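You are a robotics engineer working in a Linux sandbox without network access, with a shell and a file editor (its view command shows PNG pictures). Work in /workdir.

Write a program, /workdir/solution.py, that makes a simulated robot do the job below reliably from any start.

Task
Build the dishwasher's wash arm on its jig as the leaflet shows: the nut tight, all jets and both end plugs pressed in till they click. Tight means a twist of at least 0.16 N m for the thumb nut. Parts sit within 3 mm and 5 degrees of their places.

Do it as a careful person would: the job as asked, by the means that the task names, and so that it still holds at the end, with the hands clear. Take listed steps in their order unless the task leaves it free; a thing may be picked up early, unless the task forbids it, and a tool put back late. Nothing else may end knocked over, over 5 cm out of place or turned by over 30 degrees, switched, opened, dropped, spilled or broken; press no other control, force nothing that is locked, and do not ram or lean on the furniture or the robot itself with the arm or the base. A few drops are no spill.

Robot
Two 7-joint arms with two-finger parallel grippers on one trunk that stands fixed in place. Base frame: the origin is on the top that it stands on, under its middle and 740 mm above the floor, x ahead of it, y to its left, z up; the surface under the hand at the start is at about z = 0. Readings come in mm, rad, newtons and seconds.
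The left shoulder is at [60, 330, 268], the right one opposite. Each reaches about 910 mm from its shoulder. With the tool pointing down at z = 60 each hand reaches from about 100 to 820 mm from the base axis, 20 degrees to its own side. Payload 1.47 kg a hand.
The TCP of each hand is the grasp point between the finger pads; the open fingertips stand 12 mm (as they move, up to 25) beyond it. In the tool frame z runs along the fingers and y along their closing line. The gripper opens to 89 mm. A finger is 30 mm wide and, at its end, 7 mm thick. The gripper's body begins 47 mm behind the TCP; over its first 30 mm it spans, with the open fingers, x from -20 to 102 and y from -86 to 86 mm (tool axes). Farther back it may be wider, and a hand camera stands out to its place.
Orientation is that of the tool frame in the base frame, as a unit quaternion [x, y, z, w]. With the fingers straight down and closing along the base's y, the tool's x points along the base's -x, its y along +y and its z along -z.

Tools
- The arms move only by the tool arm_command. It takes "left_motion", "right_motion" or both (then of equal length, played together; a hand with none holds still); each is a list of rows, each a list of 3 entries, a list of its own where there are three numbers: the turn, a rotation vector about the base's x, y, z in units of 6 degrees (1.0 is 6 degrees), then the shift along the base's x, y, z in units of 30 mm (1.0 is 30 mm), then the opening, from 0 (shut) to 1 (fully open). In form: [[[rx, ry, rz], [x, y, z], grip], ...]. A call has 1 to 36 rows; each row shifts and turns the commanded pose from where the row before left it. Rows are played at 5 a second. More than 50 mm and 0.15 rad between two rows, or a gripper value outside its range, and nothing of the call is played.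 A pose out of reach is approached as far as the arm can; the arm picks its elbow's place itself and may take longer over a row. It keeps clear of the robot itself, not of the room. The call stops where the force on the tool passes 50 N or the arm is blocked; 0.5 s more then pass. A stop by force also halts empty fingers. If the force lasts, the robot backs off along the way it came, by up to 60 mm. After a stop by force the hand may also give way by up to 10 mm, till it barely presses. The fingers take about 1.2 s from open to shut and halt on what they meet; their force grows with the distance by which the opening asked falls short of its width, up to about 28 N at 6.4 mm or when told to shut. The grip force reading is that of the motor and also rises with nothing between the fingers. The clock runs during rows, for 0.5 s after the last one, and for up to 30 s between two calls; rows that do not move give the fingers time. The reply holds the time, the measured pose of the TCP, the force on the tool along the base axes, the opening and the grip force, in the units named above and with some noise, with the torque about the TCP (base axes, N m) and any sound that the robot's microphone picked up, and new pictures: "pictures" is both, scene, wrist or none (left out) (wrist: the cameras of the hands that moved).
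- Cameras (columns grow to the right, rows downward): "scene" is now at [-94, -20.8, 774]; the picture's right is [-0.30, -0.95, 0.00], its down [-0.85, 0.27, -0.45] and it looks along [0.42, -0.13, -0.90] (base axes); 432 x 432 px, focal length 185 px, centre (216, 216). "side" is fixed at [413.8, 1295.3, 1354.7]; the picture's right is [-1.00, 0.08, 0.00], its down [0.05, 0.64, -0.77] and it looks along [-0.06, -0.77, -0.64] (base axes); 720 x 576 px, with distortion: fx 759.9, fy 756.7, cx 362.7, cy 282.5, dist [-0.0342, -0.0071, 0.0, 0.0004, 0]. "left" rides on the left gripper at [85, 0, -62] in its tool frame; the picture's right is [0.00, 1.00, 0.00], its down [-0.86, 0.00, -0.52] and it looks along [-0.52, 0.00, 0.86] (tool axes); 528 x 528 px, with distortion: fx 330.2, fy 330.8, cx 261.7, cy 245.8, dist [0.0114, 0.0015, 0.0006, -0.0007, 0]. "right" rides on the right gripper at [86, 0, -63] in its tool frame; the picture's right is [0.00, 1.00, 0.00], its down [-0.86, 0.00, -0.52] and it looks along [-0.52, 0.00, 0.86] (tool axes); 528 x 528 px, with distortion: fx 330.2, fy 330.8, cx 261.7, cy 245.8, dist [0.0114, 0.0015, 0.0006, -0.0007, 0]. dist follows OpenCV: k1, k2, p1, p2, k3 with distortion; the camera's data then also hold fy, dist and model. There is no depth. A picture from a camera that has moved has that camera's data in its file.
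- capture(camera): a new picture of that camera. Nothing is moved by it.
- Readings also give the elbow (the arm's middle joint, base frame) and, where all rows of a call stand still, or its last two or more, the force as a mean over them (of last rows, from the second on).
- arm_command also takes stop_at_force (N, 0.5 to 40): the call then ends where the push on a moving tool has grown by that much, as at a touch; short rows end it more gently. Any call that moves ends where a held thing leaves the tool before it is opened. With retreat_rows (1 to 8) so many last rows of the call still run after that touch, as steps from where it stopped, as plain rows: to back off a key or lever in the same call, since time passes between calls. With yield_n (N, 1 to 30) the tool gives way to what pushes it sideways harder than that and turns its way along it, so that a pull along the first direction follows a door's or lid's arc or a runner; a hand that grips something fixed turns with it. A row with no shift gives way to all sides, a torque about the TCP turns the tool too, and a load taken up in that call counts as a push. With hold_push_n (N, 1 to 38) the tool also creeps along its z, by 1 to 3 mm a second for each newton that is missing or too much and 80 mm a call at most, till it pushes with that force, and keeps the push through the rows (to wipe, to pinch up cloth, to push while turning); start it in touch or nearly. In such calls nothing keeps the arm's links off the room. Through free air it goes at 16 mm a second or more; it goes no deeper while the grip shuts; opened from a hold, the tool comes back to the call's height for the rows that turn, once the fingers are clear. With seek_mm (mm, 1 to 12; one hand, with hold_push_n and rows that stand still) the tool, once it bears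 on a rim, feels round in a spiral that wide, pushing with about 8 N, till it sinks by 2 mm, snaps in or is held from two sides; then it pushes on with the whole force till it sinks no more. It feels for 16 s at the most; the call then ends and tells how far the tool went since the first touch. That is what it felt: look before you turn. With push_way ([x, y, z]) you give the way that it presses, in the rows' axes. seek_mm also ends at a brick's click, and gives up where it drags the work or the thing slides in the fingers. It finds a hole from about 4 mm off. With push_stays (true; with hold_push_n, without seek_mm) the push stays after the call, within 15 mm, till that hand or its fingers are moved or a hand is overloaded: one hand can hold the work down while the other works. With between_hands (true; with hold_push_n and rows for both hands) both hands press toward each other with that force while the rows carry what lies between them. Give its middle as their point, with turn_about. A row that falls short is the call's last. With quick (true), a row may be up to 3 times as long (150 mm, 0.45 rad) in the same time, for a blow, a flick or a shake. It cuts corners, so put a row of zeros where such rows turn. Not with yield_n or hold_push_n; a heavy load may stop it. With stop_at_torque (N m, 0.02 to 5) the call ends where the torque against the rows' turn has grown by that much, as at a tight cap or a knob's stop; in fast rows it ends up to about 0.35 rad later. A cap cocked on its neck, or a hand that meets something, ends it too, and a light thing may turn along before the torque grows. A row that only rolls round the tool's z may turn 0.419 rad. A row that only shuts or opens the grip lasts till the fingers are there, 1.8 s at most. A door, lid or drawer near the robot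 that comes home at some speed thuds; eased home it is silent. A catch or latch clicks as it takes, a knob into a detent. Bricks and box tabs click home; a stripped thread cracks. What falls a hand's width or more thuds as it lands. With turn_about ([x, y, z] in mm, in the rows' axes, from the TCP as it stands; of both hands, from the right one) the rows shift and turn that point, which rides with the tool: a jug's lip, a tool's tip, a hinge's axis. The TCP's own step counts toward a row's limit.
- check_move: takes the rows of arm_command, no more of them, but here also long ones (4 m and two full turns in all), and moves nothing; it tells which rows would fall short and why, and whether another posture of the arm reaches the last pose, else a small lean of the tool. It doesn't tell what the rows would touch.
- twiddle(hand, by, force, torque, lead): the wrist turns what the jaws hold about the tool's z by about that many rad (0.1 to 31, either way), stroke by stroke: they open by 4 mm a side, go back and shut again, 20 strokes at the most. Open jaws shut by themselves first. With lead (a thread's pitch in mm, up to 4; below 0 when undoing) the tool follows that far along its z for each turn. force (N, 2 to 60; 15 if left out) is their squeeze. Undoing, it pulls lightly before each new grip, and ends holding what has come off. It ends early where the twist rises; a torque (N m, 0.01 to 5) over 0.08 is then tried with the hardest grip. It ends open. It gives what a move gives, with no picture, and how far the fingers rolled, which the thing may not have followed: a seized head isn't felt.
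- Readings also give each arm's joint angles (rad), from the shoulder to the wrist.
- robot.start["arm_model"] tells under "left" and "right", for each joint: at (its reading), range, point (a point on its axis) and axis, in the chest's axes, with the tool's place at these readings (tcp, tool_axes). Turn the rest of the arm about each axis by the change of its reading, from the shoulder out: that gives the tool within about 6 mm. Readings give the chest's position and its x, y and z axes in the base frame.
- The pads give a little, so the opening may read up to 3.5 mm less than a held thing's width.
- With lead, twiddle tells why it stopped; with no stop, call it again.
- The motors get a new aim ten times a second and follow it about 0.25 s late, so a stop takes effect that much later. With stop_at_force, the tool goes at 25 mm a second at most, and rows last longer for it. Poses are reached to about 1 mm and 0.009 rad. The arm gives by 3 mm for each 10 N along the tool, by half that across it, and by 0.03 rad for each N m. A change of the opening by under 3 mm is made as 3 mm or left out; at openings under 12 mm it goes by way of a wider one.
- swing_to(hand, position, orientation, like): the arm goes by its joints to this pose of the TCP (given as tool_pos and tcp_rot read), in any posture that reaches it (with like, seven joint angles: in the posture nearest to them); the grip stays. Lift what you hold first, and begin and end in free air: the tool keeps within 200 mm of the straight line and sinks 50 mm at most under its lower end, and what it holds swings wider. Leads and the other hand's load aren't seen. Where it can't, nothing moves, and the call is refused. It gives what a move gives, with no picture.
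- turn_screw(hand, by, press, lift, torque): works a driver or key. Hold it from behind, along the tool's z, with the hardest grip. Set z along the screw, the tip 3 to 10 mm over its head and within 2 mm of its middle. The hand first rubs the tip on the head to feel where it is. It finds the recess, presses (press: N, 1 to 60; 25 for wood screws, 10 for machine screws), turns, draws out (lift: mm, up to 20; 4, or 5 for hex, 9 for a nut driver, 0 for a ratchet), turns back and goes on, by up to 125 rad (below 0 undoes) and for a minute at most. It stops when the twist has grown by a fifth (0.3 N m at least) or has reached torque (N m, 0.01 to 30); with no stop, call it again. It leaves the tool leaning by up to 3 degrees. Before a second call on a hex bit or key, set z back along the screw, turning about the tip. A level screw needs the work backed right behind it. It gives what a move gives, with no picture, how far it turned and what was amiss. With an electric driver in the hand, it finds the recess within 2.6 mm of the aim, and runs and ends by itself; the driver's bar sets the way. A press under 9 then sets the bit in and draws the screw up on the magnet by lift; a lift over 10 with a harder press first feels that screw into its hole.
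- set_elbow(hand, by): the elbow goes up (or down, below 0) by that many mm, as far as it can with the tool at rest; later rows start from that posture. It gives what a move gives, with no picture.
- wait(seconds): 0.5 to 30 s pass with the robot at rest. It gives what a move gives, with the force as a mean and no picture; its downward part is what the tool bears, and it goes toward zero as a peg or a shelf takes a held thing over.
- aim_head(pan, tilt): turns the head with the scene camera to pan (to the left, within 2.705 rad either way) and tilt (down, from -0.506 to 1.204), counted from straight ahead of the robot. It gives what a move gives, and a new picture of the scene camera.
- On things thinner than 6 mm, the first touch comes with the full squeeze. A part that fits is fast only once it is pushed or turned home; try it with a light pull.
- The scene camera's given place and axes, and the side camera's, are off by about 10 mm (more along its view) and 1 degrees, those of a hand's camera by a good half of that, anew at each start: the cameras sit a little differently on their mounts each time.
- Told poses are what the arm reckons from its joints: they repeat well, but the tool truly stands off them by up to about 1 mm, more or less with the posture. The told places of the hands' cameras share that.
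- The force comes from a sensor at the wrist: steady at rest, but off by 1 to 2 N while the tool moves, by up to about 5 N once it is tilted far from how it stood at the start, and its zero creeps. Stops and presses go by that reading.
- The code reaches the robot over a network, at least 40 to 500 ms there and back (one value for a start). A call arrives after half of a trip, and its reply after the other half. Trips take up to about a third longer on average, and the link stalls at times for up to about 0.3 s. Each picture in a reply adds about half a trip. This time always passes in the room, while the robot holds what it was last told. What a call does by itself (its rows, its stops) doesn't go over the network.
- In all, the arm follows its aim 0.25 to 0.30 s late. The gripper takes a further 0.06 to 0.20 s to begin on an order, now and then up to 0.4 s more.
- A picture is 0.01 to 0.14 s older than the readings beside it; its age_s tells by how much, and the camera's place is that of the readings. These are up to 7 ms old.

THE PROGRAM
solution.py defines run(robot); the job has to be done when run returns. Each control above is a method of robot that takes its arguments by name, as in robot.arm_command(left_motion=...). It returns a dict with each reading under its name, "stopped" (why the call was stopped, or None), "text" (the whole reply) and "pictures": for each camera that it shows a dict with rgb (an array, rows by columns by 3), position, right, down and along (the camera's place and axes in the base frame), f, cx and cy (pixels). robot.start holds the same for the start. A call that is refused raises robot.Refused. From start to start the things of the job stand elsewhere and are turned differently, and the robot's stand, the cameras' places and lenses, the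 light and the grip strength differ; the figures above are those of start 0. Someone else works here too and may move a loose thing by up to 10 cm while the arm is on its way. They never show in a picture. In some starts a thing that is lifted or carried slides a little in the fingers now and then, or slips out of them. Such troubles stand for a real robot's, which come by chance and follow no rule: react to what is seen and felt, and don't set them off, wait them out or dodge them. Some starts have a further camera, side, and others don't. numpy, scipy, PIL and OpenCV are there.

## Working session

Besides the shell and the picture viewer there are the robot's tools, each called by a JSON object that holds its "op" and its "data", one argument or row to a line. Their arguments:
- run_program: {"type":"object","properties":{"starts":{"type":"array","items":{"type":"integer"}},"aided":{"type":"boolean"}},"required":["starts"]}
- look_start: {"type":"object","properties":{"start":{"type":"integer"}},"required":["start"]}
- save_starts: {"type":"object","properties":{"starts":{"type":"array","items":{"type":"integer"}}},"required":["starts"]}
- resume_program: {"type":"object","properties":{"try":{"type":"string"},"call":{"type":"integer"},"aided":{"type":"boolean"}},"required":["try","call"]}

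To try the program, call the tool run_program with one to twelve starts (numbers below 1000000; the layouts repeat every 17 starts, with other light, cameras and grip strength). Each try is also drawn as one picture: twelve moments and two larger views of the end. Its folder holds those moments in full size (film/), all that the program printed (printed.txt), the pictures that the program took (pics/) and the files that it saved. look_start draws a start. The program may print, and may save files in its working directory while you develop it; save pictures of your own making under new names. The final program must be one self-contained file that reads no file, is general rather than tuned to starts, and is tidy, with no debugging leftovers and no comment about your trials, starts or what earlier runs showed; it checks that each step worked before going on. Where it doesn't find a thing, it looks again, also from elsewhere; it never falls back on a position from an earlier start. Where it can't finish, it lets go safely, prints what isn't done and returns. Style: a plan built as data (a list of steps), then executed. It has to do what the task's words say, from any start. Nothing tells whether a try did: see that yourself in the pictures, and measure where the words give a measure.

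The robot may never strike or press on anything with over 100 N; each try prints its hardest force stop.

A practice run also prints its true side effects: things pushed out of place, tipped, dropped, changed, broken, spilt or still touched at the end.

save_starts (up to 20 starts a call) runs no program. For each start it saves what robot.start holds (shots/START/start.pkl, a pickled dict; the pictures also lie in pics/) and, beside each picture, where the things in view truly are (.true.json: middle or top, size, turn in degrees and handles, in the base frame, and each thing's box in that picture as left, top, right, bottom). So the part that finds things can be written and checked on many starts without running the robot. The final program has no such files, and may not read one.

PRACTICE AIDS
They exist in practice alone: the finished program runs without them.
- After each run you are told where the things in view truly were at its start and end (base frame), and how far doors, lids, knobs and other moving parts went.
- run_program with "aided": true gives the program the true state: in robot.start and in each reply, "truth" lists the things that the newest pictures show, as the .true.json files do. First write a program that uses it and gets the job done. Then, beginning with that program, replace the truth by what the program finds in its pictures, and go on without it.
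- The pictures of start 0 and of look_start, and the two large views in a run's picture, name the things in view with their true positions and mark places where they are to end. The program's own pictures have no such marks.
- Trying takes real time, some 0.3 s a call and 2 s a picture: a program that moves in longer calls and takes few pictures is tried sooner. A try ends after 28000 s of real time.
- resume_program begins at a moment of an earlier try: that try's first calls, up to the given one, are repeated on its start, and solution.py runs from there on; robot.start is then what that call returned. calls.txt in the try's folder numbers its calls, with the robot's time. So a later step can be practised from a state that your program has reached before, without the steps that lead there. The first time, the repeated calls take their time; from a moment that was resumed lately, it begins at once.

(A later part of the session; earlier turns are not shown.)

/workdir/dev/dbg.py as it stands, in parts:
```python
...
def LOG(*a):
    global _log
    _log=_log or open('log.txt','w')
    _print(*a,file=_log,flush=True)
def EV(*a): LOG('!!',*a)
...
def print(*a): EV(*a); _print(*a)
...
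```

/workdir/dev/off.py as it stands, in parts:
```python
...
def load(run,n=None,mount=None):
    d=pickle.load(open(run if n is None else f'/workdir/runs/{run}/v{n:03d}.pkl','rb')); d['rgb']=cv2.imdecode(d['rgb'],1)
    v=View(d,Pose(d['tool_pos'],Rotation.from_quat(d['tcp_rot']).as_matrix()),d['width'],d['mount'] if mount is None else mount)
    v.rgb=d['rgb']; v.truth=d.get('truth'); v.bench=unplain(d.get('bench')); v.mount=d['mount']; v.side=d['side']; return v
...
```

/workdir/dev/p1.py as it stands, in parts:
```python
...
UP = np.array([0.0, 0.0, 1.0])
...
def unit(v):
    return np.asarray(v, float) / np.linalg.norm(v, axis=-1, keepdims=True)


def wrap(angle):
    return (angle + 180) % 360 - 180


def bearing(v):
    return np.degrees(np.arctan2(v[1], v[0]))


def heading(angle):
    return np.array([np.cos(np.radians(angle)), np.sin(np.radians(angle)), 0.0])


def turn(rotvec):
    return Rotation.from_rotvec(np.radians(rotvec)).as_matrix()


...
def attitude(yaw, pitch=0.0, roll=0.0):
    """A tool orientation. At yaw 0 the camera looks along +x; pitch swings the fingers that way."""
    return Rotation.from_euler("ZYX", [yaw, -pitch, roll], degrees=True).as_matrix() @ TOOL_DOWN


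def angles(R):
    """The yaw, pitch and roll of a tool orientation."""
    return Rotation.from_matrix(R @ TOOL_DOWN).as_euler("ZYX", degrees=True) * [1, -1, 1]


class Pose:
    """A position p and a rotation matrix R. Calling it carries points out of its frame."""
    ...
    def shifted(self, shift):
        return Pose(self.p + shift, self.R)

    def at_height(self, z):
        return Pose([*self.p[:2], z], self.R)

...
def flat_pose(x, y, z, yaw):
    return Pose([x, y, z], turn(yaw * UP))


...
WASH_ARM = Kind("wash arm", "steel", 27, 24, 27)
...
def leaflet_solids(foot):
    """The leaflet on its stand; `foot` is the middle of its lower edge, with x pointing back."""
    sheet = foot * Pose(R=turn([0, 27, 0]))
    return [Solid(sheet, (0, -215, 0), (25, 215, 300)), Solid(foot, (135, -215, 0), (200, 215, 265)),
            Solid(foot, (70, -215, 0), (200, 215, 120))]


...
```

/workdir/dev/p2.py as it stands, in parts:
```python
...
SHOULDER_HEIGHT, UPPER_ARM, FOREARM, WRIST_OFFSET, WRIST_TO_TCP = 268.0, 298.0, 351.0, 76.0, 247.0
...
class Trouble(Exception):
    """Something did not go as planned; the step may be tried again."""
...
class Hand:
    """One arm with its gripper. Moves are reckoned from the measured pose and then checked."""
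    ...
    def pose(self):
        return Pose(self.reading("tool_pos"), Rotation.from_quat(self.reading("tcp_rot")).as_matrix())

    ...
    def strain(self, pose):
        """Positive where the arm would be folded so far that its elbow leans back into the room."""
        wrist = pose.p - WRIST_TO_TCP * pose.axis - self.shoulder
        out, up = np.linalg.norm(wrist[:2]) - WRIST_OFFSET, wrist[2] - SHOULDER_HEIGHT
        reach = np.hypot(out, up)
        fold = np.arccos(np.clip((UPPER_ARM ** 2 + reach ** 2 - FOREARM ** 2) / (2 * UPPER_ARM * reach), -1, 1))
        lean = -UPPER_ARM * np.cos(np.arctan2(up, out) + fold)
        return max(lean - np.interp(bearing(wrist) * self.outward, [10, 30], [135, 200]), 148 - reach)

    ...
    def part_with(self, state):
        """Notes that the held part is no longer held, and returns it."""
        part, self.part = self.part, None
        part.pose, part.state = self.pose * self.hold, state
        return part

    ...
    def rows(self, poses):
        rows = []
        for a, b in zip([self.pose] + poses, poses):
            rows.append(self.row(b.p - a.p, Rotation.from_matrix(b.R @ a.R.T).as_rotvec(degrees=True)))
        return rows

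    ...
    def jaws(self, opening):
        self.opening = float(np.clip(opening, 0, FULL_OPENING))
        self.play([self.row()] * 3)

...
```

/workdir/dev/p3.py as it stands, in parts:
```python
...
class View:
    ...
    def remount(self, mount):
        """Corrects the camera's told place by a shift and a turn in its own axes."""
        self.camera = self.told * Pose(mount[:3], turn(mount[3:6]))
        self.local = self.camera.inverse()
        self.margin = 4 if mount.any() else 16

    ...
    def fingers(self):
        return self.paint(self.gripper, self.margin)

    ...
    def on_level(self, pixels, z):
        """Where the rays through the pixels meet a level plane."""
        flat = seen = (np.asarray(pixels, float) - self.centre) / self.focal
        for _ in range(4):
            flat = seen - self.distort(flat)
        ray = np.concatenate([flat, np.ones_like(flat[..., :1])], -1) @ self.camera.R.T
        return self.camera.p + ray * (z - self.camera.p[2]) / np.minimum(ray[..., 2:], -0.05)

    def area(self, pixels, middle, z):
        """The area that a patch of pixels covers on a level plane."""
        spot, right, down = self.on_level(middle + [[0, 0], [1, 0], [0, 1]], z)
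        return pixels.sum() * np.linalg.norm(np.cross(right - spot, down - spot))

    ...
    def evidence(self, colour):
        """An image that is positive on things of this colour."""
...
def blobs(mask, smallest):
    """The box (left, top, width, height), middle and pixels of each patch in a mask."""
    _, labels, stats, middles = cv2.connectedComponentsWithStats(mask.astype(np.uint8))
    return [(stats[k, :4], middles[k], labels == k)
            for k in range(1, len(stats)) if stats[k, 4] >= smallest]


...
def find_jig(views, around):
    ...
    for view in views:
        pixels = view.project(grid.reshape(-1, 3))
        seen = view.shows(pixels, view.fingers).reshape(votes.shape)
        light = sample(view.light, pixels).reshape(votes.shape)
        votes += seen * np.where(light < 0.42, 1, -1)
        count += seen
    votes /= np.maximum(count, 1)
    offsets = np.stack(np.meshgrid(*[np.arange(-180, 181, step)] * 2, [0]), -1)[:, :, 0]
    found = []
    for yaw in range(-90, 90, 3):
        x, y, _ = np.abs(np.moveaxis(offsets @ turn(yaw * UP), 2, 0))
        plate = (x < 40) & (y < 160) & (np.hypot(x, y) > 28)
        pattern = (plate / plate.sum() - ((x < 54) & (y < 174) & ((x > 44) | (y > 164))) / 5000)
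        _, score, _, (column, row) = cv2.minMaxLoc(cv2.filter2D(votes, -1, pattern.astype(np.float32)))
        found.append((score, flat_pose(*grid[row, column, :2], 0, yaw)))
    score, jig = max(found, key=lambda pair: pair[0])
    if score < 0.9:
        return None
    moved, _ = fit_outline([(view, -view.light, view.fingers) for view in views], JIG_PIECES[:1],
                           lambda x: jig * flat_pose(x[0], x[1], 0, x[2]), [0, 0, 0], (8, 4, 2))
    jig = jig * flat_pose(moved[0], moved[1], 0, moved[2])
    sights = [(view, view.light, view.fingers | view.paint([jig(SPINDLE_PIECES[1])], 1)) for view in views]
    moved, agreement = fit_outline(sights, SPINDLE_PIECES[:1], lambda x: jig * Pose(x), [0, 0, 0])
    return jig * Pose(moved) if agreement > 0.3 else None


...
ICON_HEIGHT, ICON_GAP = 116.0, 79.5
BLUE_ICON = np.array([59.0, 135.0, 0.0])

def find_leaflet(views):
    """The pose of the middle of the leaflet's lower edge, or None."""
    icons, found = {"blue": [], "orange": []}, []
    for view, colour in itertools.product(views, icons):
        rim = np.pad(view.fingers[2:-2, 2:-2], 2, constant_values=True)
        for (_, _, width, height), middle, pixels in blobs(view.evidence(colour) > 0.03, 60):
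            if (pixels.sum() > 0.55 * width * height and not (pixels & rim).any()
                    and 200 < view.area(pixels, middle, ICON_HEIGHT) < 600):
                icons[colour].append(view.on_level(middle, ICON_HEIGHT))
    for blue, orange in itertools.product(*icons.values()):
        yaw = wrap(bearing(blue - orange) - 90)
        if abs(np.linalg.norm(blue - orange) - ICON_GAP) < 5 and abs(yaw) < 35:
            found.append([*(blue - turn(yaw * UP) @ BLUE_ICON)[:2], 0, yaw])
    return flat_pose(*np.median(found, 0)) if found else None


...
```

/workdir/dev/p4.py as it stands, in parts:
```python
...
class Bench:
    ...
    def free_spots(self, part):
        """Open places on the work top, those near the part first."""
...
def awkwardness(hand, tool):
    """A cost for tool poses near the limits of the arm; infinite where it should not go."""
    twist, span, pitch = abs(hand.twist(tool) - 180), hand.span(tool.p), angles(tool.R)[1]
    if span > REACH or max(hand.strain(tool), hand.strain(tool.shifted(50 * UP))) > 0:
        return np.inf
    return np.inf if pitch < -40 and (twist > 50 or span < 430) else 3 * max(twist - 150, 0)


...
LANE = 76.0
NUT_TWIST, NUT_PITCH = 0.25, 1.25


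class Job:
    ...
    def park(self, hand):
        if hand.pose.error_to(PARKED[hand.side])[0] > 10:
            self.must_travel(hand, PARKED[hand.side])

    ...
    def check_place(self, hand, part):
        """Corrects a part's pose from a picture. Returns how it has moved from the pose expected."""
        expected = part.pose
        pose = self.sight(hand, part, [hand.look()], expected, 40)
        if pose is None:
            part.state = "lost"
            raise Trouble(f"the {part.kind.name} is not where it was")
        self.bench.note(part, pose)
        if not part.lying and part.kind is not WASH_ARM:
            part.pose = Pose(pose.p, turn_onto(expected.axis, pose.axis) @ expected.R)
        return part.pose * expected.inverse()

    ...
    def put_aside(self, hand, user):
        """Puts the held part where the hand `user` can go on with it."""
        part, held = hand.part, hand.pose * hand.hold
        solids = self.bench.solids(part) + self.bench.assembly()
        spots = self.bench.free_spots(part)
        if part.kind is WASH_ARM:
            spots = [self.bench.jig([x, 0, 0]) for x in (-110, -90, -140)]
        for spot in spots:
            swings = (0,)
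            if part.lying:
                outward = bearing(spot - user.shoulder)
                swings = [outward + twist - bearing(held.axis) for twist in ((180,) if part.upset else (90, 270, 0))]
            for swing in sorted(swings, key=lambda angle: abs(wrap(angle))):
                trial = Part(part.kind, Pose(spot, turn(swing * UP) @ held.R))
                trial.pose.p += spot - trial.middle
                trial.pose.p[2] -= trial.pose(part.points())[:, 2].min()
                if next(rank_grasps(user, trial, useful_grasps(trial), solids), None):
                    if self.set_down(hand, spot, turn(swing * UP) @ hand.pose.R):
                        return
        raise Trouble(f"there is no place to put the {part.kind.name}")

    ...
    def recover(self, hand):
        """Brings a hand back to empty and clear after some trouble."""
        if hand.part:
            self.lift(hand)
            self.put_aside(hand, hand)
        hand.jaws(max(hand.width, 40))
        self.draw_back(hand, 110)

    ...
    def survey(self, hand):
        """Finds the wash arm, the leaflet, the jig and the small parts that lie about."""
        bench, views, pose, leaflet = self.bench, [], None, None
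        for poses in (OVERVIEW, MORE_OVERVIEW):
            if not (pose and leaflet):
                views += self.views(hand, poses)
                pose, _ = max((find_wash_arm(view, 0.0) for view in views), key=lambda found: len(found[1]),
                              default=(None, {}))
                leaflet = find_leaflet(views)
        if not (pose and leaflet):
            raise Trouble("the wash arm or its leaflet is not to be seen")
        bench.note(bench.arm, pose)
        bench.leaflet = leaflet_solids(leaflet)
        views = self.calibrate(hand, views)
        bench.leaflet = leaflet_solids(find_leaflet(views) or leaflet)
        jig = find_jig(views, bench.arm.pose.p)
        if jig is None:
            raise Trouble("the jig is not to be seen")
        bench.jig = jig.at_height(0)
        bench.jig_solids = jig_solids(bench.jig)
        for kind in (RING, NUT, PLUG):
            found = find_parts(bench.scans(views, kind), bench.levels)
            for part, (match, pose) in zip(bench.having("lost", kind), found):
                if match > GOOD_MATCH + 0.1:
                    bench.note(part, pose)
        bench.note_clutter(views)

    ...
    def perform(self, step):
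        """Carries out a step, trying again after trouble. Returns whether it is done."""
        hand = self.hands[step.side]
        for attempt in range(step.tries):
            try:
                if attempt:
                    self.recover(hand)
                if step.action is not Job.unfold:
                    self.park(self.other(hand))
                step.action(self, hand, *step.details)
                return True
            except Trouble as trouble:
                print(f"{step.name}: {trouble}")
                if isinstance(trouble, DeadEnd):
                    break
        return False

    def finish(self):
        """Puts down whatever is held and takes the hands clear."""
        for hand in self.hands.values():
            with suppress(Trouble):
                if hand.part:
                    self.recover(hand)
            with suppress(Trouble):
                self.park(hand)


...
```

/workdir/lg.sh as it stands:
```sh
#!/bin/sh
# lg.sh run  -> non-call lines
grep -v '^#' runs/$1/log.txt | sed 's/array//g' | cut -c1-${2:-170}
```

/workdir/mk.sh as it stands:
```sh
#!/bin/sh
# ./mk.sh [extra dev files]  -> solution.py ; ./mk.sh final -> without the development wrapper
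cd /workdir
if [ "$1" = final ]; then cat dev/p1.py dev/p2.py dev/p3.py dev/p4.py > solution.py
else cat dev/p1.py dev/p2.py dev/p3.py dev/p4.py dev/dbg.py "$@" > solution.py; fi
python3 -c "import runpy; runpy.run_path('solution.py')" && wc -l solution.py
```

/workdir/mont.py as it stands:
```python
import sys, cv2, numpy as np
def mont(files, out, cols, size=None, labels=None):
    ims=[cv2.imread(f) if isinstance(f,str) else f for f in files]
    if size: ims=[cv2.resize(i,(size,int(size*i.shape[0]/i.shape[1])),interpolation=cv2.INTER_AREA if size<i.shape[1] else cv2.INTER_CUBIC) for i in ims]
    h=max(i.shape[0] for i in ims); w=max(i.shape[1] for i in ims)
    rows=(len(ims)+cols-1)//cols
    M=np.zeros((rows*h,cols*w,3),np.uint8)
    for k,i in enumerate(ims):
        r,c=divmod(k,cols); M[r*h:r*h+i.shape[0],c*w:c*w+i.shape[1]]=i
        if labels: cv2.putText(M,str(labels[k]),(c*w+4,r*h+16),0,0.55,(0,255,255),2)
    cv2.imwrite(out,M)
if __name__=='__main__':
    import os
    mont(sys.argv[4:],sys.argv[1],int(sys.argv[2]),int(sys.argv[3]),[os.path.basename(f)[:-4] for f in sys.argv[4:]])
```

```bash
cd /workdir; python3 - <<'E'
import re
def sub(f,a,b):
    s=open(f).read(); assert s.count(a)==1,(f,a,s.count(a)); open(f,'w').write(s.replace(a,b))
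sub('dev/p3.py','''    icons, found = {"blue": [], "orange": []}, []
    for view, colour in itertools.product(views, icons):
        rim = np.pad(view.fingers[2:-2, 2:-2], 2, constant_values=True)
        for (_, _, width, height), middle, pixels in blobs(view.evidence(colour) > 0.03, 60):
            if (pixels.sum() > 0.55 * width * height and not (pixels & rim).any()
                    and 200 < view.area(pixels, middle, ICON_HEIGHT) < 600):
                icons[colour].append(view.on_level(middle, ICON_HEIGHT))
    for blue, orange in itertools.product(*icons.values()):
        yaw = wrap(bearing(blue - orange) - 90)
        if abs(np.linalg.norm(blue - orange) - ICON_GAP) < 5 and abs(yaw) < 35:
            found.append([*(blue - turn(yaw * UP) @ BLUE_ICON)[:2], 0, yaw])
    return flat_pose(*np.median(found, 0)) if found else None
''','''    found = []
    for view in views:
        for blue, orange in itertools.product(icons(view, "blue"), icons(view, "orange")):
            yaw = wrap(bearing(blue - orange) - 90)
            foot = blue - turn(yaw * UP) @ BLUE_ICON
            behind_arm = foot[0] - arm.p[0] > 120 and abs(foot[1] - arm.p[1]) < 300
            if abs(np.linalg.norm(blue - orange) - ICON_GAP) < 5 and abs(yaw) < 35 and behind_arm:
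                found.append([*foot[:2], 0, yaw])
    return flat_pose(*np.median(found, 0)) if found else None
''')
sub('dev/p3.py','''def find_leaflet(views):
    """The pose of the middle of the leaflet's lower edge, or None."""
''','''def icons(view, colour):
    rim = np.pad(view.fingers[2:-2, 2:-2], 2, constant_values=True)
    return [view.on_level(middle, ICON_HEIGHT)
            for (_, _, width, height), middle, pixels in blobs(view.evidence(colour) > 0.03, 60)
            if pixels.sum() > 0.55 * width * height and not (pixels & rim).any()
            and 200 < view.area(pixels, middle, ICON_HEIGHT) < 600]


def find_leaflet(views, arm):
    """The pose of the middle of the lower edge of the leaflet behind the wash arm, or None."""
''')
E
cat > dev/t6.py <<'E'
exec(open('/workdir/dev/off.py').read())
for run in sorted(glob.glob('/workdir/runs/01[567]*')):
    fs=sorted(glob.glob(run+'/v*.pkl'))[:9]; vs=[load(f) for f in fs]
    T={t['name']:t for v in vs for t in v.truth}
    L=[t for n,t in T.items() if 'leaflet' in n][0]; arm=Pose(T['wash arm']['centre'])
    m=load(sorted(glob.glob(run+'/v*.pkl'))[10]).mount
    out=[]
    for k,v in enumerate(vs):
        for mm in (np.zeros(6),m):
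            v.remount(mm); p=find_leaflet([v],Pose([0,arm.p[1],0]))
            if p: out.append(f"{k}{'c' if mm.any() else 'u'}({p.p[0]:.0f},{p.p[1]:.0f},{bearing(p.R[:,0]):.0f})")
    print(run[-7:],np.round(L['centre'][:2]),L['yaw'],'arm',np.round(arm.p[:2]),*out)
E
python3 dev/t6.py
```

```text
start15 [ 604. -187.] -91.0 arm [ 293. -286.] 3u(512,-184,-0) 3c(507,-185,-1)
start19 [ 586. -311.] -92.0 arm [ 206. -242.] 3u(485,-300,-3) 3c(489,-306,-3)
_start4 [ 571. -198.] -92.0 arm [ 227. -214.] 3u(473,-197,-3) 3c(475,-195,-2)
start27 [ 539. -221.] -90.0 arm [ 213. -230.] 3u(457,-220,0) 3c(443,-221,-0)
start28 [ 607. -223.] -90.0 arm [ 213. -233.] 3u(515,-226,-1) 3c(510,-222,-1)
start29 [ 604. -248.] -86.0 arm [ 246. -266.] 3u(516,-252,3) 3c(507,-252,3)
start30 [ 567. -296.] -92.0 arm [ 230. -235.] 3u(450,-288,-3) 3c(470,-290,-3)
start31 [ 625. -209.] -91.0 arm [ 229. -254.] 3u(530,-209,-2) 3c(531,-205,-2)
start32 [ 604. -187.] -91.0 arm [ 293. -286.] 3u(517,-180,-1) 3c(506,-184,-1)
start33 [ 533. -208.] -84.0 arm [ 197. -238.] 2u(434,-225,5) 2c(437,-216,6) 3u(435,-221,5) 3c(436,-216,6)
start34 [ 582. -138.] -90.0 arm [ 241. -221.] 3u(489,-136,-2) 3c(486,-138,-0)
start35 [614. -91.] -87.0 arm [ 214. -205.] 0c(520,-94,3) 3u(516,-104,2) 3c(516,-97,3)
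start36 [ 586. -311.] -92.0 arm [ 206. -242.] 3u(490,-306,-2) 3c(489,-305,-3)
start27 [ 539. -221.] -90.0 arm [ 213. -230.] 3u(457,-219,0) 3c(443,-221,-0)
start29 [ 604. -248.] -86.0 arm [ 246. -266.] 3u(515,-252,3) 3c(506,-252,3)
start34 [ 582. -138.] -90.0 arm [ 241. -221.] 3u(489,-136,-2) 3c(486,-138,-0)
start35 [614. -91.] -87.0 arm [ 214. -205.] 0c(519,-94,3) 3u(516,-104,2) 3c(516,-97,3)
start36 [ 586. -311.] -92.0 arm [ 206. -242.] 3u(489,-306,-2) 3c(489,-305,-3)
start37 [ 545. -186.] -87.0 arm [ 185. -208.] 3u(455,-185,3) 3c(447,-191,3)
start38 [ 571. -198.] -92.0 arm [ 227. -214.] 3u(474,-194,-3) 3c(474,-195,-2)
start39 [ 590. -267.] -80.0 arm [ 251. -231.] 3u(490,-278,9) 3c(495,-282,9)
```

```bash
cd /workdir; python3 - <<'E'
def sub(f,a,b):
    s=open(f).read(); assert s.count(a)==1,(f,a,s.count(a)); open(f,'w').write(s.replace(a,b))
sub('dev/p4.py','''                leaflet = find_leaflet(views)
''','''                leaflet = pose and find_leaflet(views, pose)
''')
sub('dev/p4.py','leaflet_solids(find_leaflet(views) or leaflet)','leaflet_solids(find_leaflet(views, pose) or leaflet)')
sub('dev/p2.py','''        wrist = pose.p - WRIST_TO_TCP * pose.axis - self.shoulder
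        out, up = np.linalg.norm(wrist[:2]) - WRIST_OFFSET, wrist[2] - SHOULDER_HEIGHT
''','''        wrist = pose.p - WRIST_TO_TCP * pose.axis - self.shoulder
        outward = heading(bearing(wrist))
        wrist -= WRIST_OFFSET * unit(outward - (outward @ pose.axis) * pose.axis)
        out, up = wrist @ outward, wrist[2] - SHOULDER_HEIGHT
''')
sub('dev/p2.py','np.interp(bearing(wrist) * self.outward','np.interp(bearing(outward) * self.outward')
sub('dev/p4.py','''        if not part.lying and part.kind is not WASH_ARM:
            part.pose''','''        if part.kind is not WASH_ARM:
            part.pose''')
sub('dev/p4.py','''        spots = self.bench.free_spots(part)
        if part.kind is WASH_ARM:''','''        spots = [spot for spot in self.bench.free_spots(part) if np.linalg.norm((spot - part.middle)[:2]) > 30]
        if part.kind is WASH_ARM:''')
E
cat > dev/t7.py <<'E'
exec(open('/workdir/dev/off.py').read())
h=Hand(None,'right',{})
for span in (400,430,460,490,520,560):
  for b in (20,50):
    out=[]
    for tw in (180,140):
        p=h.shoulder+span*heading(b)+[0,0,28]
        t=Pose(p,attitude(b+tw,-60)); out+=[h.strain(t),h.strain(t.shifted(-92*t.axis)),h.strain(t.shifted(-92*t.axis).at_height(150)),h.strain(Pose(p,attitude(b+tw,30)))]
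    print(span,b,np.round(out))
E
python3 dev/t7.py; grep -h " r .*a\[[^]]* -\(59\|60\)\.[0-9]* " runs/016*/log.txt | cut -c1-170 | sed 's/  */ /g' | head -5
```

```text
400 20 [ -87.   -5.   57. -310.  -90.  -47.  -34. -284.]
400 50 [ -87.   -5.   57. -310.  -90.  -47.  -34. -284.]
430 20 [-107.  -20.   33. -338. -114.  -68.  -55. -314.]
430 50 [-107.  -20.   33. -338. -114.  -68.  -55. -314.]
460 20 [-129.  -39.    6. -356. -140.  -91.  -79. -343.]
460 50 [-129.  -39.    6. -356. -140.  -91.  -79. -343.]
490 20 [-152.  -61.  -22. -374. -166. -115. -103. -361.]
490 50 [-152.  -61.  -22. -374. -166. -115. -103. -361.]
520 20 [-176.  -85.  -50. -391. -192. -140. -129. -378.]
520 50 [-176.  -85.  -50. -391. -192. -140. -129. -378.]
560 20 [-210. -118.  -88. -414. -228. -175. -164. -400.]
560 50 [-210. -118.  -88. -414. -228. -175. -164. -400.]
#332 623.1 r arm_c n11 p[280.9 -29.5 74.2] a[-126.2 -59.7 0.3] F[-0.3 0.5 1.1] w31.7 j[ 0.8 0.6 0.1 3. 0. -1.5 -0.1]
#334 625.0 r arm_c n3 p[281.1 -29.4 74.1] a[-126.2 -59.7 0.3] F[-0.3 0.6 1. ] w39.5 j[ 0.8 0.6 0.1 3. 0. -1.5 -0.1]
#335 626.1 r arm_c n3 p[281. -29.9 135.1] a[-126.1 -59.7 0.2] F[-0.5 0.5 1. ] w39.5 j[ 0.8 0.2 0.1 3.1 0. -1.2 -0. ]
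#339 628.6 r arm_c n6 p[253. 2.5 72.9] a[-150.6 -60. -0.7] F[-0.5 0.5 0.9] w30.7 j[ 1.2 0.7 0.4 2.8 1. -1.4 0.1]
#341 630.3 r arm_c n3 p[253.1 2.6 73. ] a[-150.7 -60.1 -0.7] F[-0.5 0.5 1. ] w39.5 j[ 1.2 0.7 0.4 2.8 1. -1.4 0.1]
```

```bash
cd /workdir; python3 - <<'E'
def sub(f,a,b):
    s=open(f).read(); assert s.count(a)==1,(f,a,s.count(a)); open(f,'w').write(s.replace(a,b))
sub('dev/p4.py','(twist > 50 or span < 430)','(twist > 50 or span < 465)')
sub('dev/p4.py','''            except Trouble as trouble:
                print(f"{step.name}: {trouble}")''','''            except MISHAPS as trouble:
                print(f"{step.name}: {trouble}")''')
sub('dev/p4.py','''            with suppress(Trouble):
                if hand.part:
                    self.recover(hand)
            with suppress(Trouble):
                self.park(hand)''','''            with suppress(*MISHAPS):
                if hand.part:
                    self.recover(hand)
            with suppress(*MISHAPS):
                self.park(hand)''')
sub('dev/p4.py','''NUT_TWIST, NUT_PITCH = 0.25, 1.25
''','''NUT_TWIST, NUT_PITCH = 0.25, 1.25
MISHAPS = (Trouble, ValueError, ArithmeticError, cv2.error)
''')
E
cat > dev/inj.py <<'E'

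# ---- practice only: the fingers let go of a part on purpose, to exercise the recovery
CHANCE={'blue jet':0.3,'orange jet':0.4}
MOST=3
exec(globals().get('INJ',''))
_st={'rng':None,'drops':0,'in':None}
_grip=Job.grip
def _g(job,hand,part,grasps):
    ok=_grip(job,hand,part,grasps)
    _st['rng']=_st['rng'] or np.random.default_rng(int(hand.robot.start['pictures']['scene']['rgb'].sum())+SEED)
    _st['in']=None
    if ok: LOG('gripped',part.kind.name,'upset' if part.upset else '',part.pose.p,'ax',part.pose.axis,'tool',angles(hand.pose.R),'w',hand.width)
    if ok and not part.upset and _st['drops']<MOST and _st['rng'].random()<CHANCE.get(part.kind.name,0) and part.middle[2]<40:
        _st['in']=int(_st['rng'].integers(1,13))
    return ok
Job.grip=_g
_play=Hand.play
def _p(hand,rows,**o):
    if hand.part and _st['in'] is not None and not o and hand.opening==0:
        if _st['in']<len(rows):
            k=_st['in']; _st['in']=None; _st['drops']+=1
            _play(hand,rows[:k]); w=hand.width
            hand.jaws(w+10); hand.jaws(0); EV('INJECTED drop of',hand.part.kind.name,'at',hand.pose.p)
            raise Trouble(f"the {hand.part_with('lost').kind.name} slipped out")
        _st['in']=max(1,_st['in']-len(rows))
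    return _play(hand,rows,**o)
Hand.play=_p
SEED=0
E
./mk.sh dev/inj.py
```

```text
1789 solution.py
```

{"op": "run_program", "data": {
  "starts": [35,39,40,41,42,43],
  "aided": true
}}

```text
start 35: the program ran to its end; ended at 1130 s after 683 calls; force stops 0; side effects: none; picture: runs/018_start35/film.png
truly, at the start (base frame, mm): wash arm middle [214.0, -205.0, 12.0], turned -74.0 degrees; bearing ring middle [288.0, 26.0, 5.0], turned -147.0 degrees; bearing ring middle [105.0, 27.0, 5.0], turned -138.0 degrees; blue jet middle [299.0, -468.0, 19.0], turned -90.0 degrees; blue jet middle [343.0, -512.0, 19.0], turned -90.0 degrees; blue jet middle [387.0, -468.0, 19.0], turned -90.0 degrees; blue jet middle [387.0, -512.0, 19.0], turned -90.0 degrees; blue jet middle [431.0, -468.0, 19.0], turned -90.0 degrees; blue jet middle [299.0, -512.0, 19.0], turned -90.0 degrees; orange jet middle [343.0, -468.0, 19.0], turned -90.0 degrees; orange jet middle [431.0, -512.0, 19.0], turned -90.0 degrees; end plug middle [439.0, 21.0, 10.0], turned -114.0 degrees; end plug middle [470.0, 100.0, 10.0], turned -95.0 degrees; thumb nut middle [463.0, -62.0, 9.0], turned 79.0 degrees; wash arm leaflet middle [614.0, -91.0, 133.0], turned -87.0 degrees; pan support middle [395.0, 300.0, 31.0], turned -70.0 degrees
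truly, at the end (base frame, mm): wash arm middle [380.0, -199.0, 51.0], turned -90.0 degrees; bearing ring middle [381.0, -200.0, 35.0], turned -160.0 degrees; bearing ring middle [380.0, -200.0, 68.0], turned 131.0 degrees; blue jet middle [379.0, -311.0, 66.0], turned 118.0 degrees; blue jet middle [380.0, -241.0, 66.0], turned -91.0 degrees; blue jet middle [381.0, -122.0, 66.0], turned -47.0 degrees; blue jet middle [380.0, -157.0, 66.0], turned -31.0 degrees; blue jet middle [381.0, -87.0, 66.0], turned -91.0 degrees; blue jet middle [379.0, -276.0, 66.0], turned -90.0 degrees; orange jet middle [381.0, -47.0, 66.0], turned -91.0 degrees; orange jet middle [379.0, -351.0, 66.0], turned -91.0 degrees; end plug middle [381.0, -5.0, 51.0], turned 179.0 degrees; end plug middle [379.0, -394.0, 51.0], turned 0.0 degrees; thumb nut middle [380.0, -200.0, 82.0], turned 147.0 degrees; pan support middle [395.0, 300.0, 31.0], turned -70.0 degrees; spill ring middle [395.0, 459.0, 9.0], turned -90.0 degrees
blue jet at 112 mm: the blue jet slipped out
blue jet at 77 mm: the blue jet slipped out
blue jet at 77 mm: the blue jet slipped out
blue jet at 77 mm: the blue jet slipped out
The wash arm is built.

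start 39: the program ran to its end; ended at 1165 s after 722 calls; force stops 2, the hardest at 73 N; side effects: arm jet7 is still touched; picture: runs/018_start39/film.png
truly, at the start (base frame, mm): wash arm middle [251.0, -231.0, 12.0], turned -79.0 degrees; bearing ring middle [336.0, 19.0, 5.0], turned -25.0 degrees; bearing ring middle [191.0, 56.0, 5.0], turned -73.0 degrees; blue jet middle [299.0, -468.0, 19.0], turned -90.0 degrees; blue jet middle [343.0, -512.0, 19.0], turned -90.0 degrees; blue jet middle [387.0, -468.0, 19.0], turned -90.0 degrees; blue jet middle [387.0, -512.0, 19.0], turned -90.0 degrees; blue jet middle [431.0, -468.0, 19.0], turned -90.0 degrees; blue jet middle [299.0, -512.0, 19.0], turned -90.0 degrees; orange jet middle [343.0, -468.0, 19.0], turned -90.0 degrees; orange jet middle [431.0, -512.0, 19.0], turned -90.0 degrees; end plug middle [452.0, 64.0, 10.0], turned -134.0 degrees; end plug middle [456.0, 130.0, 10.0], turned -55.0 degrees; thumb nut middle [323.0, 85.0, 9.0], turned 98.0 degrees; wash arm leaflet middle [590.0, -267.0, 133.0], turned -80.0 degrees; pan support middle [395.0, 300.0, 31.0], turned -70.0 degrees
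truly, at the end (base frame, mm): wash arm middle [380.0, -200.0, 51.0], turned -90.0 degrees; bearing ring middle [380.0, -200.0, 35.0], turned -18.0 degrees; bearing ring middle [380.0, -200.0, 68.0], turned -88.0 degrees; blue jet middle [380.0, -312.0, 66.0], turned 150.0 degrees; blue jet middle [380.0, -242.0, 66.0], turned -91.0 degrees; blue jet middle [381.0, -88.0, 66.0], turned 179.0 degrees; blue jet middle [381.0, -158.0, 66.0], turned -31.0 degrees; blue jet middle [381.0, -124.0, 66.0], turned -85.0 degrees; blue jet middle [380.0, -277.0, 66.0], turned -75.0 degrees; orange jet middle [381.0, -48.0, 66.0], turned -91.0 degrees; orange jet middle [482.0, -497.0, 324.0], turned -180.0 degrees; end plug middle [452.0, 64.0, 10.0], turned -134.0 degrees; end plug middle [456.0, 130.0, 10.0], turned -55.0 degrees; thumb nut middle [380.0, -200.0, 82.0], turned 100.0 degrees; pan support middle [395.0, 300.0, 31.0], turned -70.0 degrees; spill ring middle [395.0, 459.0, 9.0], turned -90.0 degrees
wash arm: the wash arm slipped out
blue jet at 112 mm: the blue jet has moved
blue jet at 77 mm: the blue jet slipped out
orange jet at 152 mm: the orange jet has moved
orange jet at 152 mm: the orange jet slipped out
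orange jet at -152 mm: the orange jet slipped out
orange jet at -152 mm: the right hand was stopped: stopped in row 5 (right hand): the force on the tool passed its limit at 73 N (the readings are from after the stop); the commanded pose is now the measured one
orange jet at -152 mm: the orange jet slipped out
orange jet at -152 mm: there is no place to put the orange jet
orange jet at -152 mm: there is no place to put the orange jet
orange jet at -152 mm: there is no place to put the orange jet
orange jet at -152 mm: there is no place to put the orange jet
orange jet at -152 mm: there is no place to put the orange jet
orange jet at -152 mm: there is no place to put the orange jet
orange jet at -152 mm: there is no place to put the orange jet
orange jet at -152 mm: there is no place to put the orange jet
orange jet at -152 mm: there is no place to put the orange jet
orange jet at -152 mm: there is no place to put the orange jet
orange jet at -152 mm: there is no place to put the orange jet
orange jet at -152 mm: there is no place to put the orange jet
Not done: orange jet at -152 mm, end plug at 190 mm, end plug at -190 mm

start 40: the program ran to its end; ended at 1431 s after 1038 calls; force stops 0; side effects: none; picture: runs/018_start40/film.png
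truly, at the start (base frame, mm): wash arm middle [284.0, -246.0, 12.0], turned -94.0 degrees; bearing ring middle [236.0, 88.0, 5.0], turned 103.0 degrees; bearing ring middle [181.0, -190.0, 5.0], turned -8.0 degrees; blue jet middle [299.0, -518.0, 19.0], turned -90.0 degrees; blue jet middle [343.0, -562.0, 19.0], turned -90.0 degrees; blue jet middle [387.0, -518.0, 19.0], turned -90.0 degrees; blue jet middle [387.0, -562.0, 19.0], turned -90.0 degrees; blue jet middle [431.0, -518.0, 19.0], turned -90.0 degrees; blue jet middle [299.0, -562.0, 19.0], turned -90.0 degrees; orange jet middle [343.0, -518.0, 19.0], turned -90.0 degrees; orange jet middle [431.0, -562.0, 19.0], turned -90.0 degrees; end plug middle [391.0, -53.0, 10.0], turned -105.0 degrees; end plug middle [473.0, -39.0, 10.0], turned -79.0 degrees; thumb nut middle [464.0, -180.0, 9.0], turned 62.0 degrees; wash arm leaflet middle [616.0, -276.0, 133.0], turned -87.0 degrees; pan support middle [395.0, 250.0, 31.0], turned -70.0 degrees
truly, at the end (base frame, mm): wash arm middle [380.0, -249.0, 51.0], turned -90.0 degrees; bearing ring middle [380.0, -250.0, 68.0], turned 103.0 degrees; bearing ring middle [380.0, -250.0, 35.0], turned -8.0 degrees; blue jet middle [380.0, -207.0, 66.0], turned 0.0 degrees; blue jet middle [380.0, -291.0, 66.0], turned -89.0 degrees; blue jet middle [379.0, -137.0, 66.0], turned 167.0 degrees; blue jet middle [381.0, -361.0, 66.0], turned 18.0 degrees; blue jet middle [380.0, -172.0, 66.0], turned -89.0 degrees; blue jet middle [380.0, -326.0, 66.0], turned -90.0 degrees; orange jet middle [379.0, -97.0, 66.0], turned -89.0 degrees; orange jet middle [381.0, -401.0, 66.0], turned -90.0 degrees; end plug middle [381.0, -444.0, 51.0], turned 0.0 degrees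; end plug middle [379.0, -55.0, 51.0], turned -180.0 degrees; thumb nut middle [380.0, -250.0, 82.0], turned 64.0 degrees; spill ring middle [395.0, 409.0, 9.0], turned -90.0 degrees; pan support middle [395.0, 250.0, 31.0], turned -70.0 degrees
blue jet at -42 mm: the blue jet slipped out
blue jet at -42 mm: the fingers missed the blue jet
blue jet at -42 mm: the blue jet is not where it was
blue jet at -42 mm: the blue jet has moved
blue jet at -42 mm: the blue jet has moved
blue jet at -42 mm: the blue jet slipped out
blue jet at -42 mm: the blue jet has moved
blue jet at -42 mm: the blue jet has moved
blue jet at -77 mm: the blue jet slipped out
blue jet at -77 mm: the blue jet has moved
blue jet at -112 mm: the blue jet has moved
The wash arm is built.

start 41: the program ran to its end; ended at 663 s after 357 calls; force stops 0; side effects: arm jet3 is still touched; picture: runs/018_start41/film.png
truly, at the start (base frame, mm): wash arm middle [237.0, -280.0, 12.0], turned -75.0 degrees; bearing ring middle [225.0, 87.0, 5.0], turned 124.0 degrees; bearing ring middle [355.0, 31.0, 5.0], turned -166.0 degrees; blue jet middle [299.0, -518.0, 19.0], turned -90.0 degrees; blue jet middle [343.0, -562.0, 19.0], turned -90.0 degrees; blue jet middle [387.0, -518.0, 19.0], turned -90.0 degrees; blue jet middle [387.0, -562.0, 19.0], turned -90.0 degrees; blue jet middle [431.0, -518.0, 19.0], turned -90.0 degrees; blue jet middle [299.0, -562.0, 19.0], turned -90.0 degrees; orange jet middle [343.0, -518.0, 19.0], turned -90.0 degrees; orange jet middle [431.0, -562.0, 19.0], turned -90.0 degrees; end plug middle [396.0, -62.0, 10.0], turned -151.0 degrees; end plug middle [435.0, -1.0, 10.0], turned -91.0 degrees; thumb nut middle [266.0, 8.0, 9.0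], turned 150.0 degrees; wash arm leaflet middle [585.0, -182.0, 133.0], turned -92.0 degrees; pan support middle [395.0, 250.0, 31.0], turned -70.0 degrees
truly, at the end (base frame, mm): wash arm middle [380.0, -250.0, 51.0], turned -90.0 degrees; bearing ring middle [380.0, -250.0, 68.0], turned 125.0 degrees; blue jet middle [343.0, -562.0, 19.0], turned -90.0 degrees; blue jet middle [241.0, 131.0, 13.0], turned 54.0 degrees; blue jet middle [480.0, -491.0, 319.0], turned 174.0 degrees; blue jet middle [299.0, -562.0, 19.0], turned -90.0 degrees; orange jet middle [343.0, -518.0, 19.0], turned -90.0 degrees; orange jet middle [431.0, -562.0, 19.0], turned -90.0 degrees; end plug middle [420.0, 90.0, 10.0], turned -131.0 degrees; end plug middle [319.0, 109.0, 10.0], turned 149.0 degrees; thumb nut middle [380.0, -250.0, 82.0], turned 156.0 degrees; spill ring middle [395.0, 409.0, 9.0], turned -90.0 degrees; pan support middle [395.0, 250.0, 31.0], turned -70.0 degrees; large burner cap middle [228.0, 430.0, 8.0], turned -90.0 degrees; small burner head middle [228.0, 340.0, 13.0], turned 75.0 degrees; wash arm leaflet middle [585.0, -182.0, 133.0], turned -92.0 degrees
blue jet at 112 mm: the blue jet slipped out
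blue jet at 42 mm: the blue jet slipped out
blue jet at 42 mm: there is no place to put the blue jet
blue jet at 42 mm: there is no place to put the blue jet
blue jet at 42 mm: there is no place to put the blue jet
blue jet at 42 mm: there is no place to put the blue jet
blue jet at 42 mm: there is no place to put the blue jet
blue jet at 42 mm: there is no place to put the blue jet
blue jet at 42 mm: there is no place to put the blue jet
blue jet at 42 mm: there is no place to put the blue jet
blue jet at 42 mm: there is no place to put the blue jet
blue jet at 42 mm: there is no place to put the blue jet
blue jet at 42 mm: there is no place to put the blue jet
blue jet at 42 mm: there is no place to put the blue jet
blue jet at 42 mm: there is no place to put the blue jet
blue jet at 42 mm: there is no place to put the blue jet
Not done: blue jet at 42 mm, blue jet at -42 mm, blue jet at -77 mm, blue jet at -112 mm, orange jet at 152 mm, orange jet at -152 mm, end plug at 190 mm, end plug at -190 mm

start 42: the program ran to its end; ended at 896 s after 544 calls; force stops 0; side effects: none; picture: runs/018_start42/film.png
truly, at the start (base frame, mm): wash arm middle [232.0, -283.0, 12.0], turned -103.0 degrees; bearing ring middle [336.0, 124.0, 5.0], turned 146.0 degrees; bearing ring middle [106.0, -50.0, 5.0], turned 63.0 degrees; blue jet middle [299.0, -518.0, 19.0], turned -90.0 degrees; blue jet middle [343.0, -562.0, 19.0], turned -90.0 degrees; blue jet middle [387.0, -518.0, 19.0], turned -90.0 degrees; blue jet middle [387.0, -562.0, 19.0], turned -90.0 degrees; blue jet middle [431.0, -518.0, 19.0], turned -90.0 degrees; blue jet middle [299.0, -562.0, 19.0], turned -90.0 degrees; orange jet middle [343.0, -518.0, 19.0], turned -90.0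 degrees; orange jet middle [431.0, -562.0, 19.0], turned -90.0 degrees; end plug middle [443.0, 28.0, 10.0], turned -96.0 degrees; end plug middle [552.0, 94.0, 10.0], turned -79.0 degrees; thumb nut middle [453.0, -120.0, 9.0], turned 103.0 degrees; pan support middle [395.0, 250.0, 31.0], turned -70.0 degrees
truly, at the end (base frame, mm): wash arm middle [380.0, -249.0, 51.0], turned -90.0 degrees; bearing ring middle [380.0, -250.0, 68.0], turned 147.0 degrees; blue jet middle [380.0, -326.0, 66.0], turned -89.0 degrees; blue jet middle [380.0, -291.0, 66.0], turned -29.0 degrees; blue jet middle [380.0, -361.0, 66.0], turned -89.0 degrees; orange jet middle [381.0, -401.0, 66.0], turned -88.0 degrees; end plug middle [379.0, -55.0, 51.0], turned -180.0 degrees; end plug middle [381.0, -444.0, 51.0], turned 0.0 degrees; thumb nut middle [380.0, -250.0, 82.0], turned -173.0 degrees; spill ring middle [395.0, 409.0, 9.0], turned -90.0 degrees; wash arm leaflet middle [608.0, -297.0, 133.0], turned -87.0 degrees; pan support middle [395.0, 250.0, 31.0], turned -70.0 degrees; large burner cap middle [228.0, 430.0, 8.0], turned -90.0 degrees; small burner head middle [228.0, 340.0, 13.0], turned 75.0 degrees
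blue jet at 42 mm: the blue jet slipped out
blue jet at 42 mm: the blue jet has moved
blue jet at 42 mm: there is no room to turn the blue jet over
The wash arm is built.

start 43: the program ran to its end; ended at 989 s after 571 calls; force stops 0; side effects: none; picture: runs/018_start43/film.png
truly, at the start (base frame, mm): wash arm middle [268.0, -238.0, 12.0], turned -81.0 degrees; bearing ring middle [416.0, 47.0, 5.0], turned -102.0 degrees; bearing ring middle [240.0, 2.0, 5.0], turned 35.0 degrees; blue jet middle [299.0, -468.0, 19.0], turned -90.0 degrees; blue jet middle [343.0, -512.0, 19.0], turned -90.0 degrees; blue jet middle [387.0, -468.0, 19.0], turned -90.0 degrees; blue jet middle [387.0, -512.0, 19.0], turned -90.0 degrees; blue jet middle [431.0, -468.0, 19.0], turned -90.0 degrees; blue jet middle [299.0, -512.0, 19.0], turned -90.0 degrees; orange jet middle [343.0, -468.0, 19.0], turned -90.0 degrees; orange jet middle [431.0, -512.0, 19.0], turned -90.0 degrees; end plug middle [400.0, -20.0, 10.0], turned -104.0 degrees; end plug middle [420.0, 160.0, 10.0], turned -25.0 degrees; thumb nut middle [649.0, 71.0, 9.0], turned -114.0 degrees; wash arm leaflet middle [581.0, -251.0, 133.0], turned -92.0 degrees; pan support middle [395.0, 300.0, 31.0], turned -70.0 degrees
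truly, at the end (base frame, mm): wash arm middle [380.0, -199.0, 51.0], turned -90.0 degrees; bearing ring middle [380.0, -200.0, 68.0], turned -105.0 degrees; blue jet middle [380.0, -311.0, 66.0], turned 127.0 degrees; orange jet middle [380.0, -47.0, 66.0], turned -90.0 degrees; orange jet middle [380.0, -351.0, 66.0], turned -87.0 degrees; end plug middle [380.0, -5.0, 51.0], turned 180.0 degrees; end plug middle [380.0, -394.0, 51.0], turned 0.0 degrees; thumb nut middle [380.0, -200.0, 82.0], turned -71.0 degrees; pan support middle [395.0, 300.0, 31.0], turned -70.0 degrees; spill ring middle [395.0, 459.0, 9.0], turned -90.0 degrees; small burner head middle [228.0, 390.0, 13.0], turned 75.0 degrees; wash arm leaflet middle [581.0, -251.0, 133.0], turned -92.0 degrees; large burner cap middle [228.0, 480.0, 8.0], turned -90.0 degrees
blue jet at 77 mm: the blue jet slipped out
blue jet at 77 mm: the blue jet has moved
blue jet at 77 mm: the blue jet has moved
blue jet at -112 mm: the blue jet slipped out
orange jet at -152 mm: the orange jet slipped out
The wash arm is built.
```

```bash
cd /workdir; ./lg.sh 018_start39 150 | sed -n '/== orange jet at -152/,$p' | grep -v "^found" | head -24; grep -B12 -A3 "passed its limit" runs/018_start39/log.txt | head -17 | sed 's/ e\[[^]]*\]//; s/  */ /g' | cut -c1-170
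```

```text
== orange jet at -152 mm cpu 41
sight orange jet [361.5  82.1  10. ] ax[0. 0. 1.] d[ 0.1  1.7 -0.1] err[-1.5  1.1  0. ] tilt0 yaw-49.0
gripped orange jet  [361.5  82.1  10. ] ax [-0.  0.  1.] tool [89.8 -0.1  0.4] w 20.4
!! INJECTED drop of orange jet at [305.   49.   83.3]
!! orange jet at -152 mm: the orange jet slipped out
sight orange jet [354.4  55.7  10. ] ax[0. 0. 1.] d[ 49.6   6.6 -45.8] err[-0.6 -0.3  0. ] tilt180 yaw-146.0
sight orange jet [354.4  56.5  16. ] ax[ 0. -0. -1.] d[0.  0.8 6. ] err[-0.6  0.5  0. ] tilt180 yaw-146.0
sight orange jet [354.8  55.3  16. ] ax[ 0. -0. -1.] d[ 0.3 -1.2  0. ] err[-0.2 -0.7  0. ] tilt180 yaw-146.0
gripped orange jet upset [354.8  55.3  16. ] ax [ 0. -0. -1.] tool [-150.3  -60.2   -0.4] w 20.8
sight orange jet [345.8  60.7  10.4] ax[-0.9 -0.5 -0. ] d[ 2.  -0.6  0. ] err[0.2 0.3 0.4] tilt90 yaw-60.0
gripped orange jet upset [345.8  60.7  10.4] ax [-0.9 -0.5 -0. ] tool [-61.3  -0.5   0.1] w 26.0
!! orange jet at -152 mm: the right hand was stopped: stopped in row 5 (right hand): the force on the tool passed its limit at 73 N (the readings are 
sight orange jet [344.6 101.9  10.5] ax[-0.5 -0.8  0. ] d[ 1.4 -0.4  0. ] err[0.9 0.4 0.5] tilt90 yaw-33.0
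gripped orange jet upset [344.6 101.9  10.5] ax [-0.5 -0.8  0. ] tool [-123.6  -59.5    0. ] w 20.0
!! orange jet at -152 mm: the orange jet slipped out
sight orange jet [318.   63.2  10.5] ax[ 0.5  0.8 -0. ] d[-22.8 -32.7 -61.7] err[-2.4  0.7  0.5] tilt90 yaw-32.0
sight orange jet [319.   62.8  10.5] ax[ 0.6  0.8 -0. ] d[ 1.  -0.4  0. ] err[-1.4  0.3  0.5] tilt90 yaw-32.0
sight orange jet [319.4  62.5  10.5] ax[ 0.5  0.8 -0. ] d[ 0.4 -0.4  0. ] err[-0.9 -0.   0.5] tilt90 yaw-32.0
gripped orange jet upset [319.4  62.5  10.5] ax [ 0.5  0.8 -0. ] tool [-123.     0.2   -0.1] w 20.4
!! orange jet at -152 mm: there is no place to put the orange jet
!! orange jet at -152 mm: there is no place to put the orange jet
!! orange jet at -152 mm: there is no place to put the orange jet
!! orange jet at -152 mm: there is no place to put the orange jet
!! orange jet at -152 mm: there is no place to put the orange jet
sight orange jet [345.8 60.7 10.4] ax[-0.9 -0.5 -0. ] d[ 2. -0.6 0. ] err[0.2 0.3 0.4] tilt90 yaw-60.0
#649 1043.9 r arm_c n3 p[343.3 59. 54.8] a[-61.4 -0.1 0.4] F[ 0.5 -0.3 -0.3] w39.6 j[ 0.9 0.3 0. 2.2 -0. 0.6 -1.1]
#650 1046.1 r arm_c n8 stop_at_force=6 p[343.3 59.1 26.4] a[-61.4 -0.1 0.4] F[ 0.4 0. -0.2] w39.6 j[ 0.9 0.4 0. 2.2 -0. 0.6 -1.1]
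#651 1047.9 r arm_c n3 p[343.6 59.3 26.9] a[-61.3 -0.5 0.1] F[0.9 0.2 1.6] w26.0 j[ 0.9 0.4 0. 2.2 -0. 0.6 -1.1]
gripped orange jet upset [345.8 60.7 10.4] ax [-0.9 -0.5 -0. ] tool [-61.3 -0.5 0.1] w 26.0
#652 1049.1 r arm_c n3 p[342.9 58.5 72.6] a[-61.3 -0.5 -0. ] F[ 0.5 -0.2 -0.2] w26.0 j[ 0.9 0.3 0.1 2.2 -0. 0.7 -1.1]
#654 1052.0 r arm_c n9 p[342. 100.3 52.1] a[-33.4 -0.3 0.2] F[ 0.6 -0.5 -0.1] w26.0 j[ 0.9 0.4 0.1 2.1 -0.1 0.7 -1.5]
#655 1054.7 r arm_c n11 stop_at_force=3 p[341.8 99.6 27.1] a[-33.4 -0.4 0.1] F[ 0.2 -0.9 0.2] w26.0 j[ 0.9 0.5 0.1 2.1 -0.1 0.6 -1.5] stopped in row 10 (right hand): the 
#656 1056.3 r arm_c n3 p[341.8 99.6 27.1] a[-33.4 -0.4 0.1] F[ 0.5 -0.5 -0.2] w37.6 j[ 0.9 0.5 0.1 2.1 -0.1 0.6 -1.5]
#657 1057.5 r arm_c n3 p[342. 99.8 94.2] a[-33.4 -0.4 0.2] F[ 0.4 -0.3 -0.2] w37.6 j[ 0.9 0.3 0.1 2. -0. 0.8 -1.5]
#661 1061.1 r arm_c n13 p[298.8 35. 77.6] a[-104. -47. 0.1] F[ 0.2 -0.2 -0.2] w34.8 j[ 0.6 0. 0.4 2.6 2.4 0.4 -2.7]
#662 1064.6 r arm_c n5 p[287.6 16.6 74.2] a[-122.7 -59.8 0.6] F[ 0. 0.2 -0.6] w34.8 j[ 2.7 0.7 -1.4 2.8 3. 0.8 -2.3]
#663 1067.7 r swing n0 p[328.2 -78.7 36. ] a[-114.6 -22.2 38.9] F[-0.9 -0.7 0.4] w34.8 j[ 2. 0.6 -0.6 2.7 1.4 -0.5 -0.8] stops so far: 1, the hardest at 61 N stopped (rig
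#664 1069.1 r arm_c n8 p[323.2 -78.1 39.6] a[-123. -35.9 23.6] F[ 0.3 -3.6 0.3] w35.2 j[ 1.6 0.4 -0.4 3. 0.6 -0.8 -0.2] stops so far: 2, the hardest at 73 N stopped in ro
!! orange jet at -152 mm: the right hand was stopped: stopped in row 5 (right hand): the force on the tool passed its limit at 73 N (the readings are from after the stop)
#665 1070.3 r arm_c n3 p[324. -76.4 39.1] a[-122. -35.8 23.7] F[-1.7 -2.7 -0.7] w40.8 j[ 1.6 0.4 -0.4 3. 0.6 -0.8 -0.2] stops so far: 2, the hardest at 73 N
#666 1071.9 r arm_c n5 p[324.8 -76.6 145.5] a[-121.7 -36.1 24.3] F[ 0.4 0.2 -0.4] w40.8 j[ 1.8 -0.1 -0.5 2.8 1.5 -0.7 -1.2] stops so far: 2, the hardest at 73 N
```

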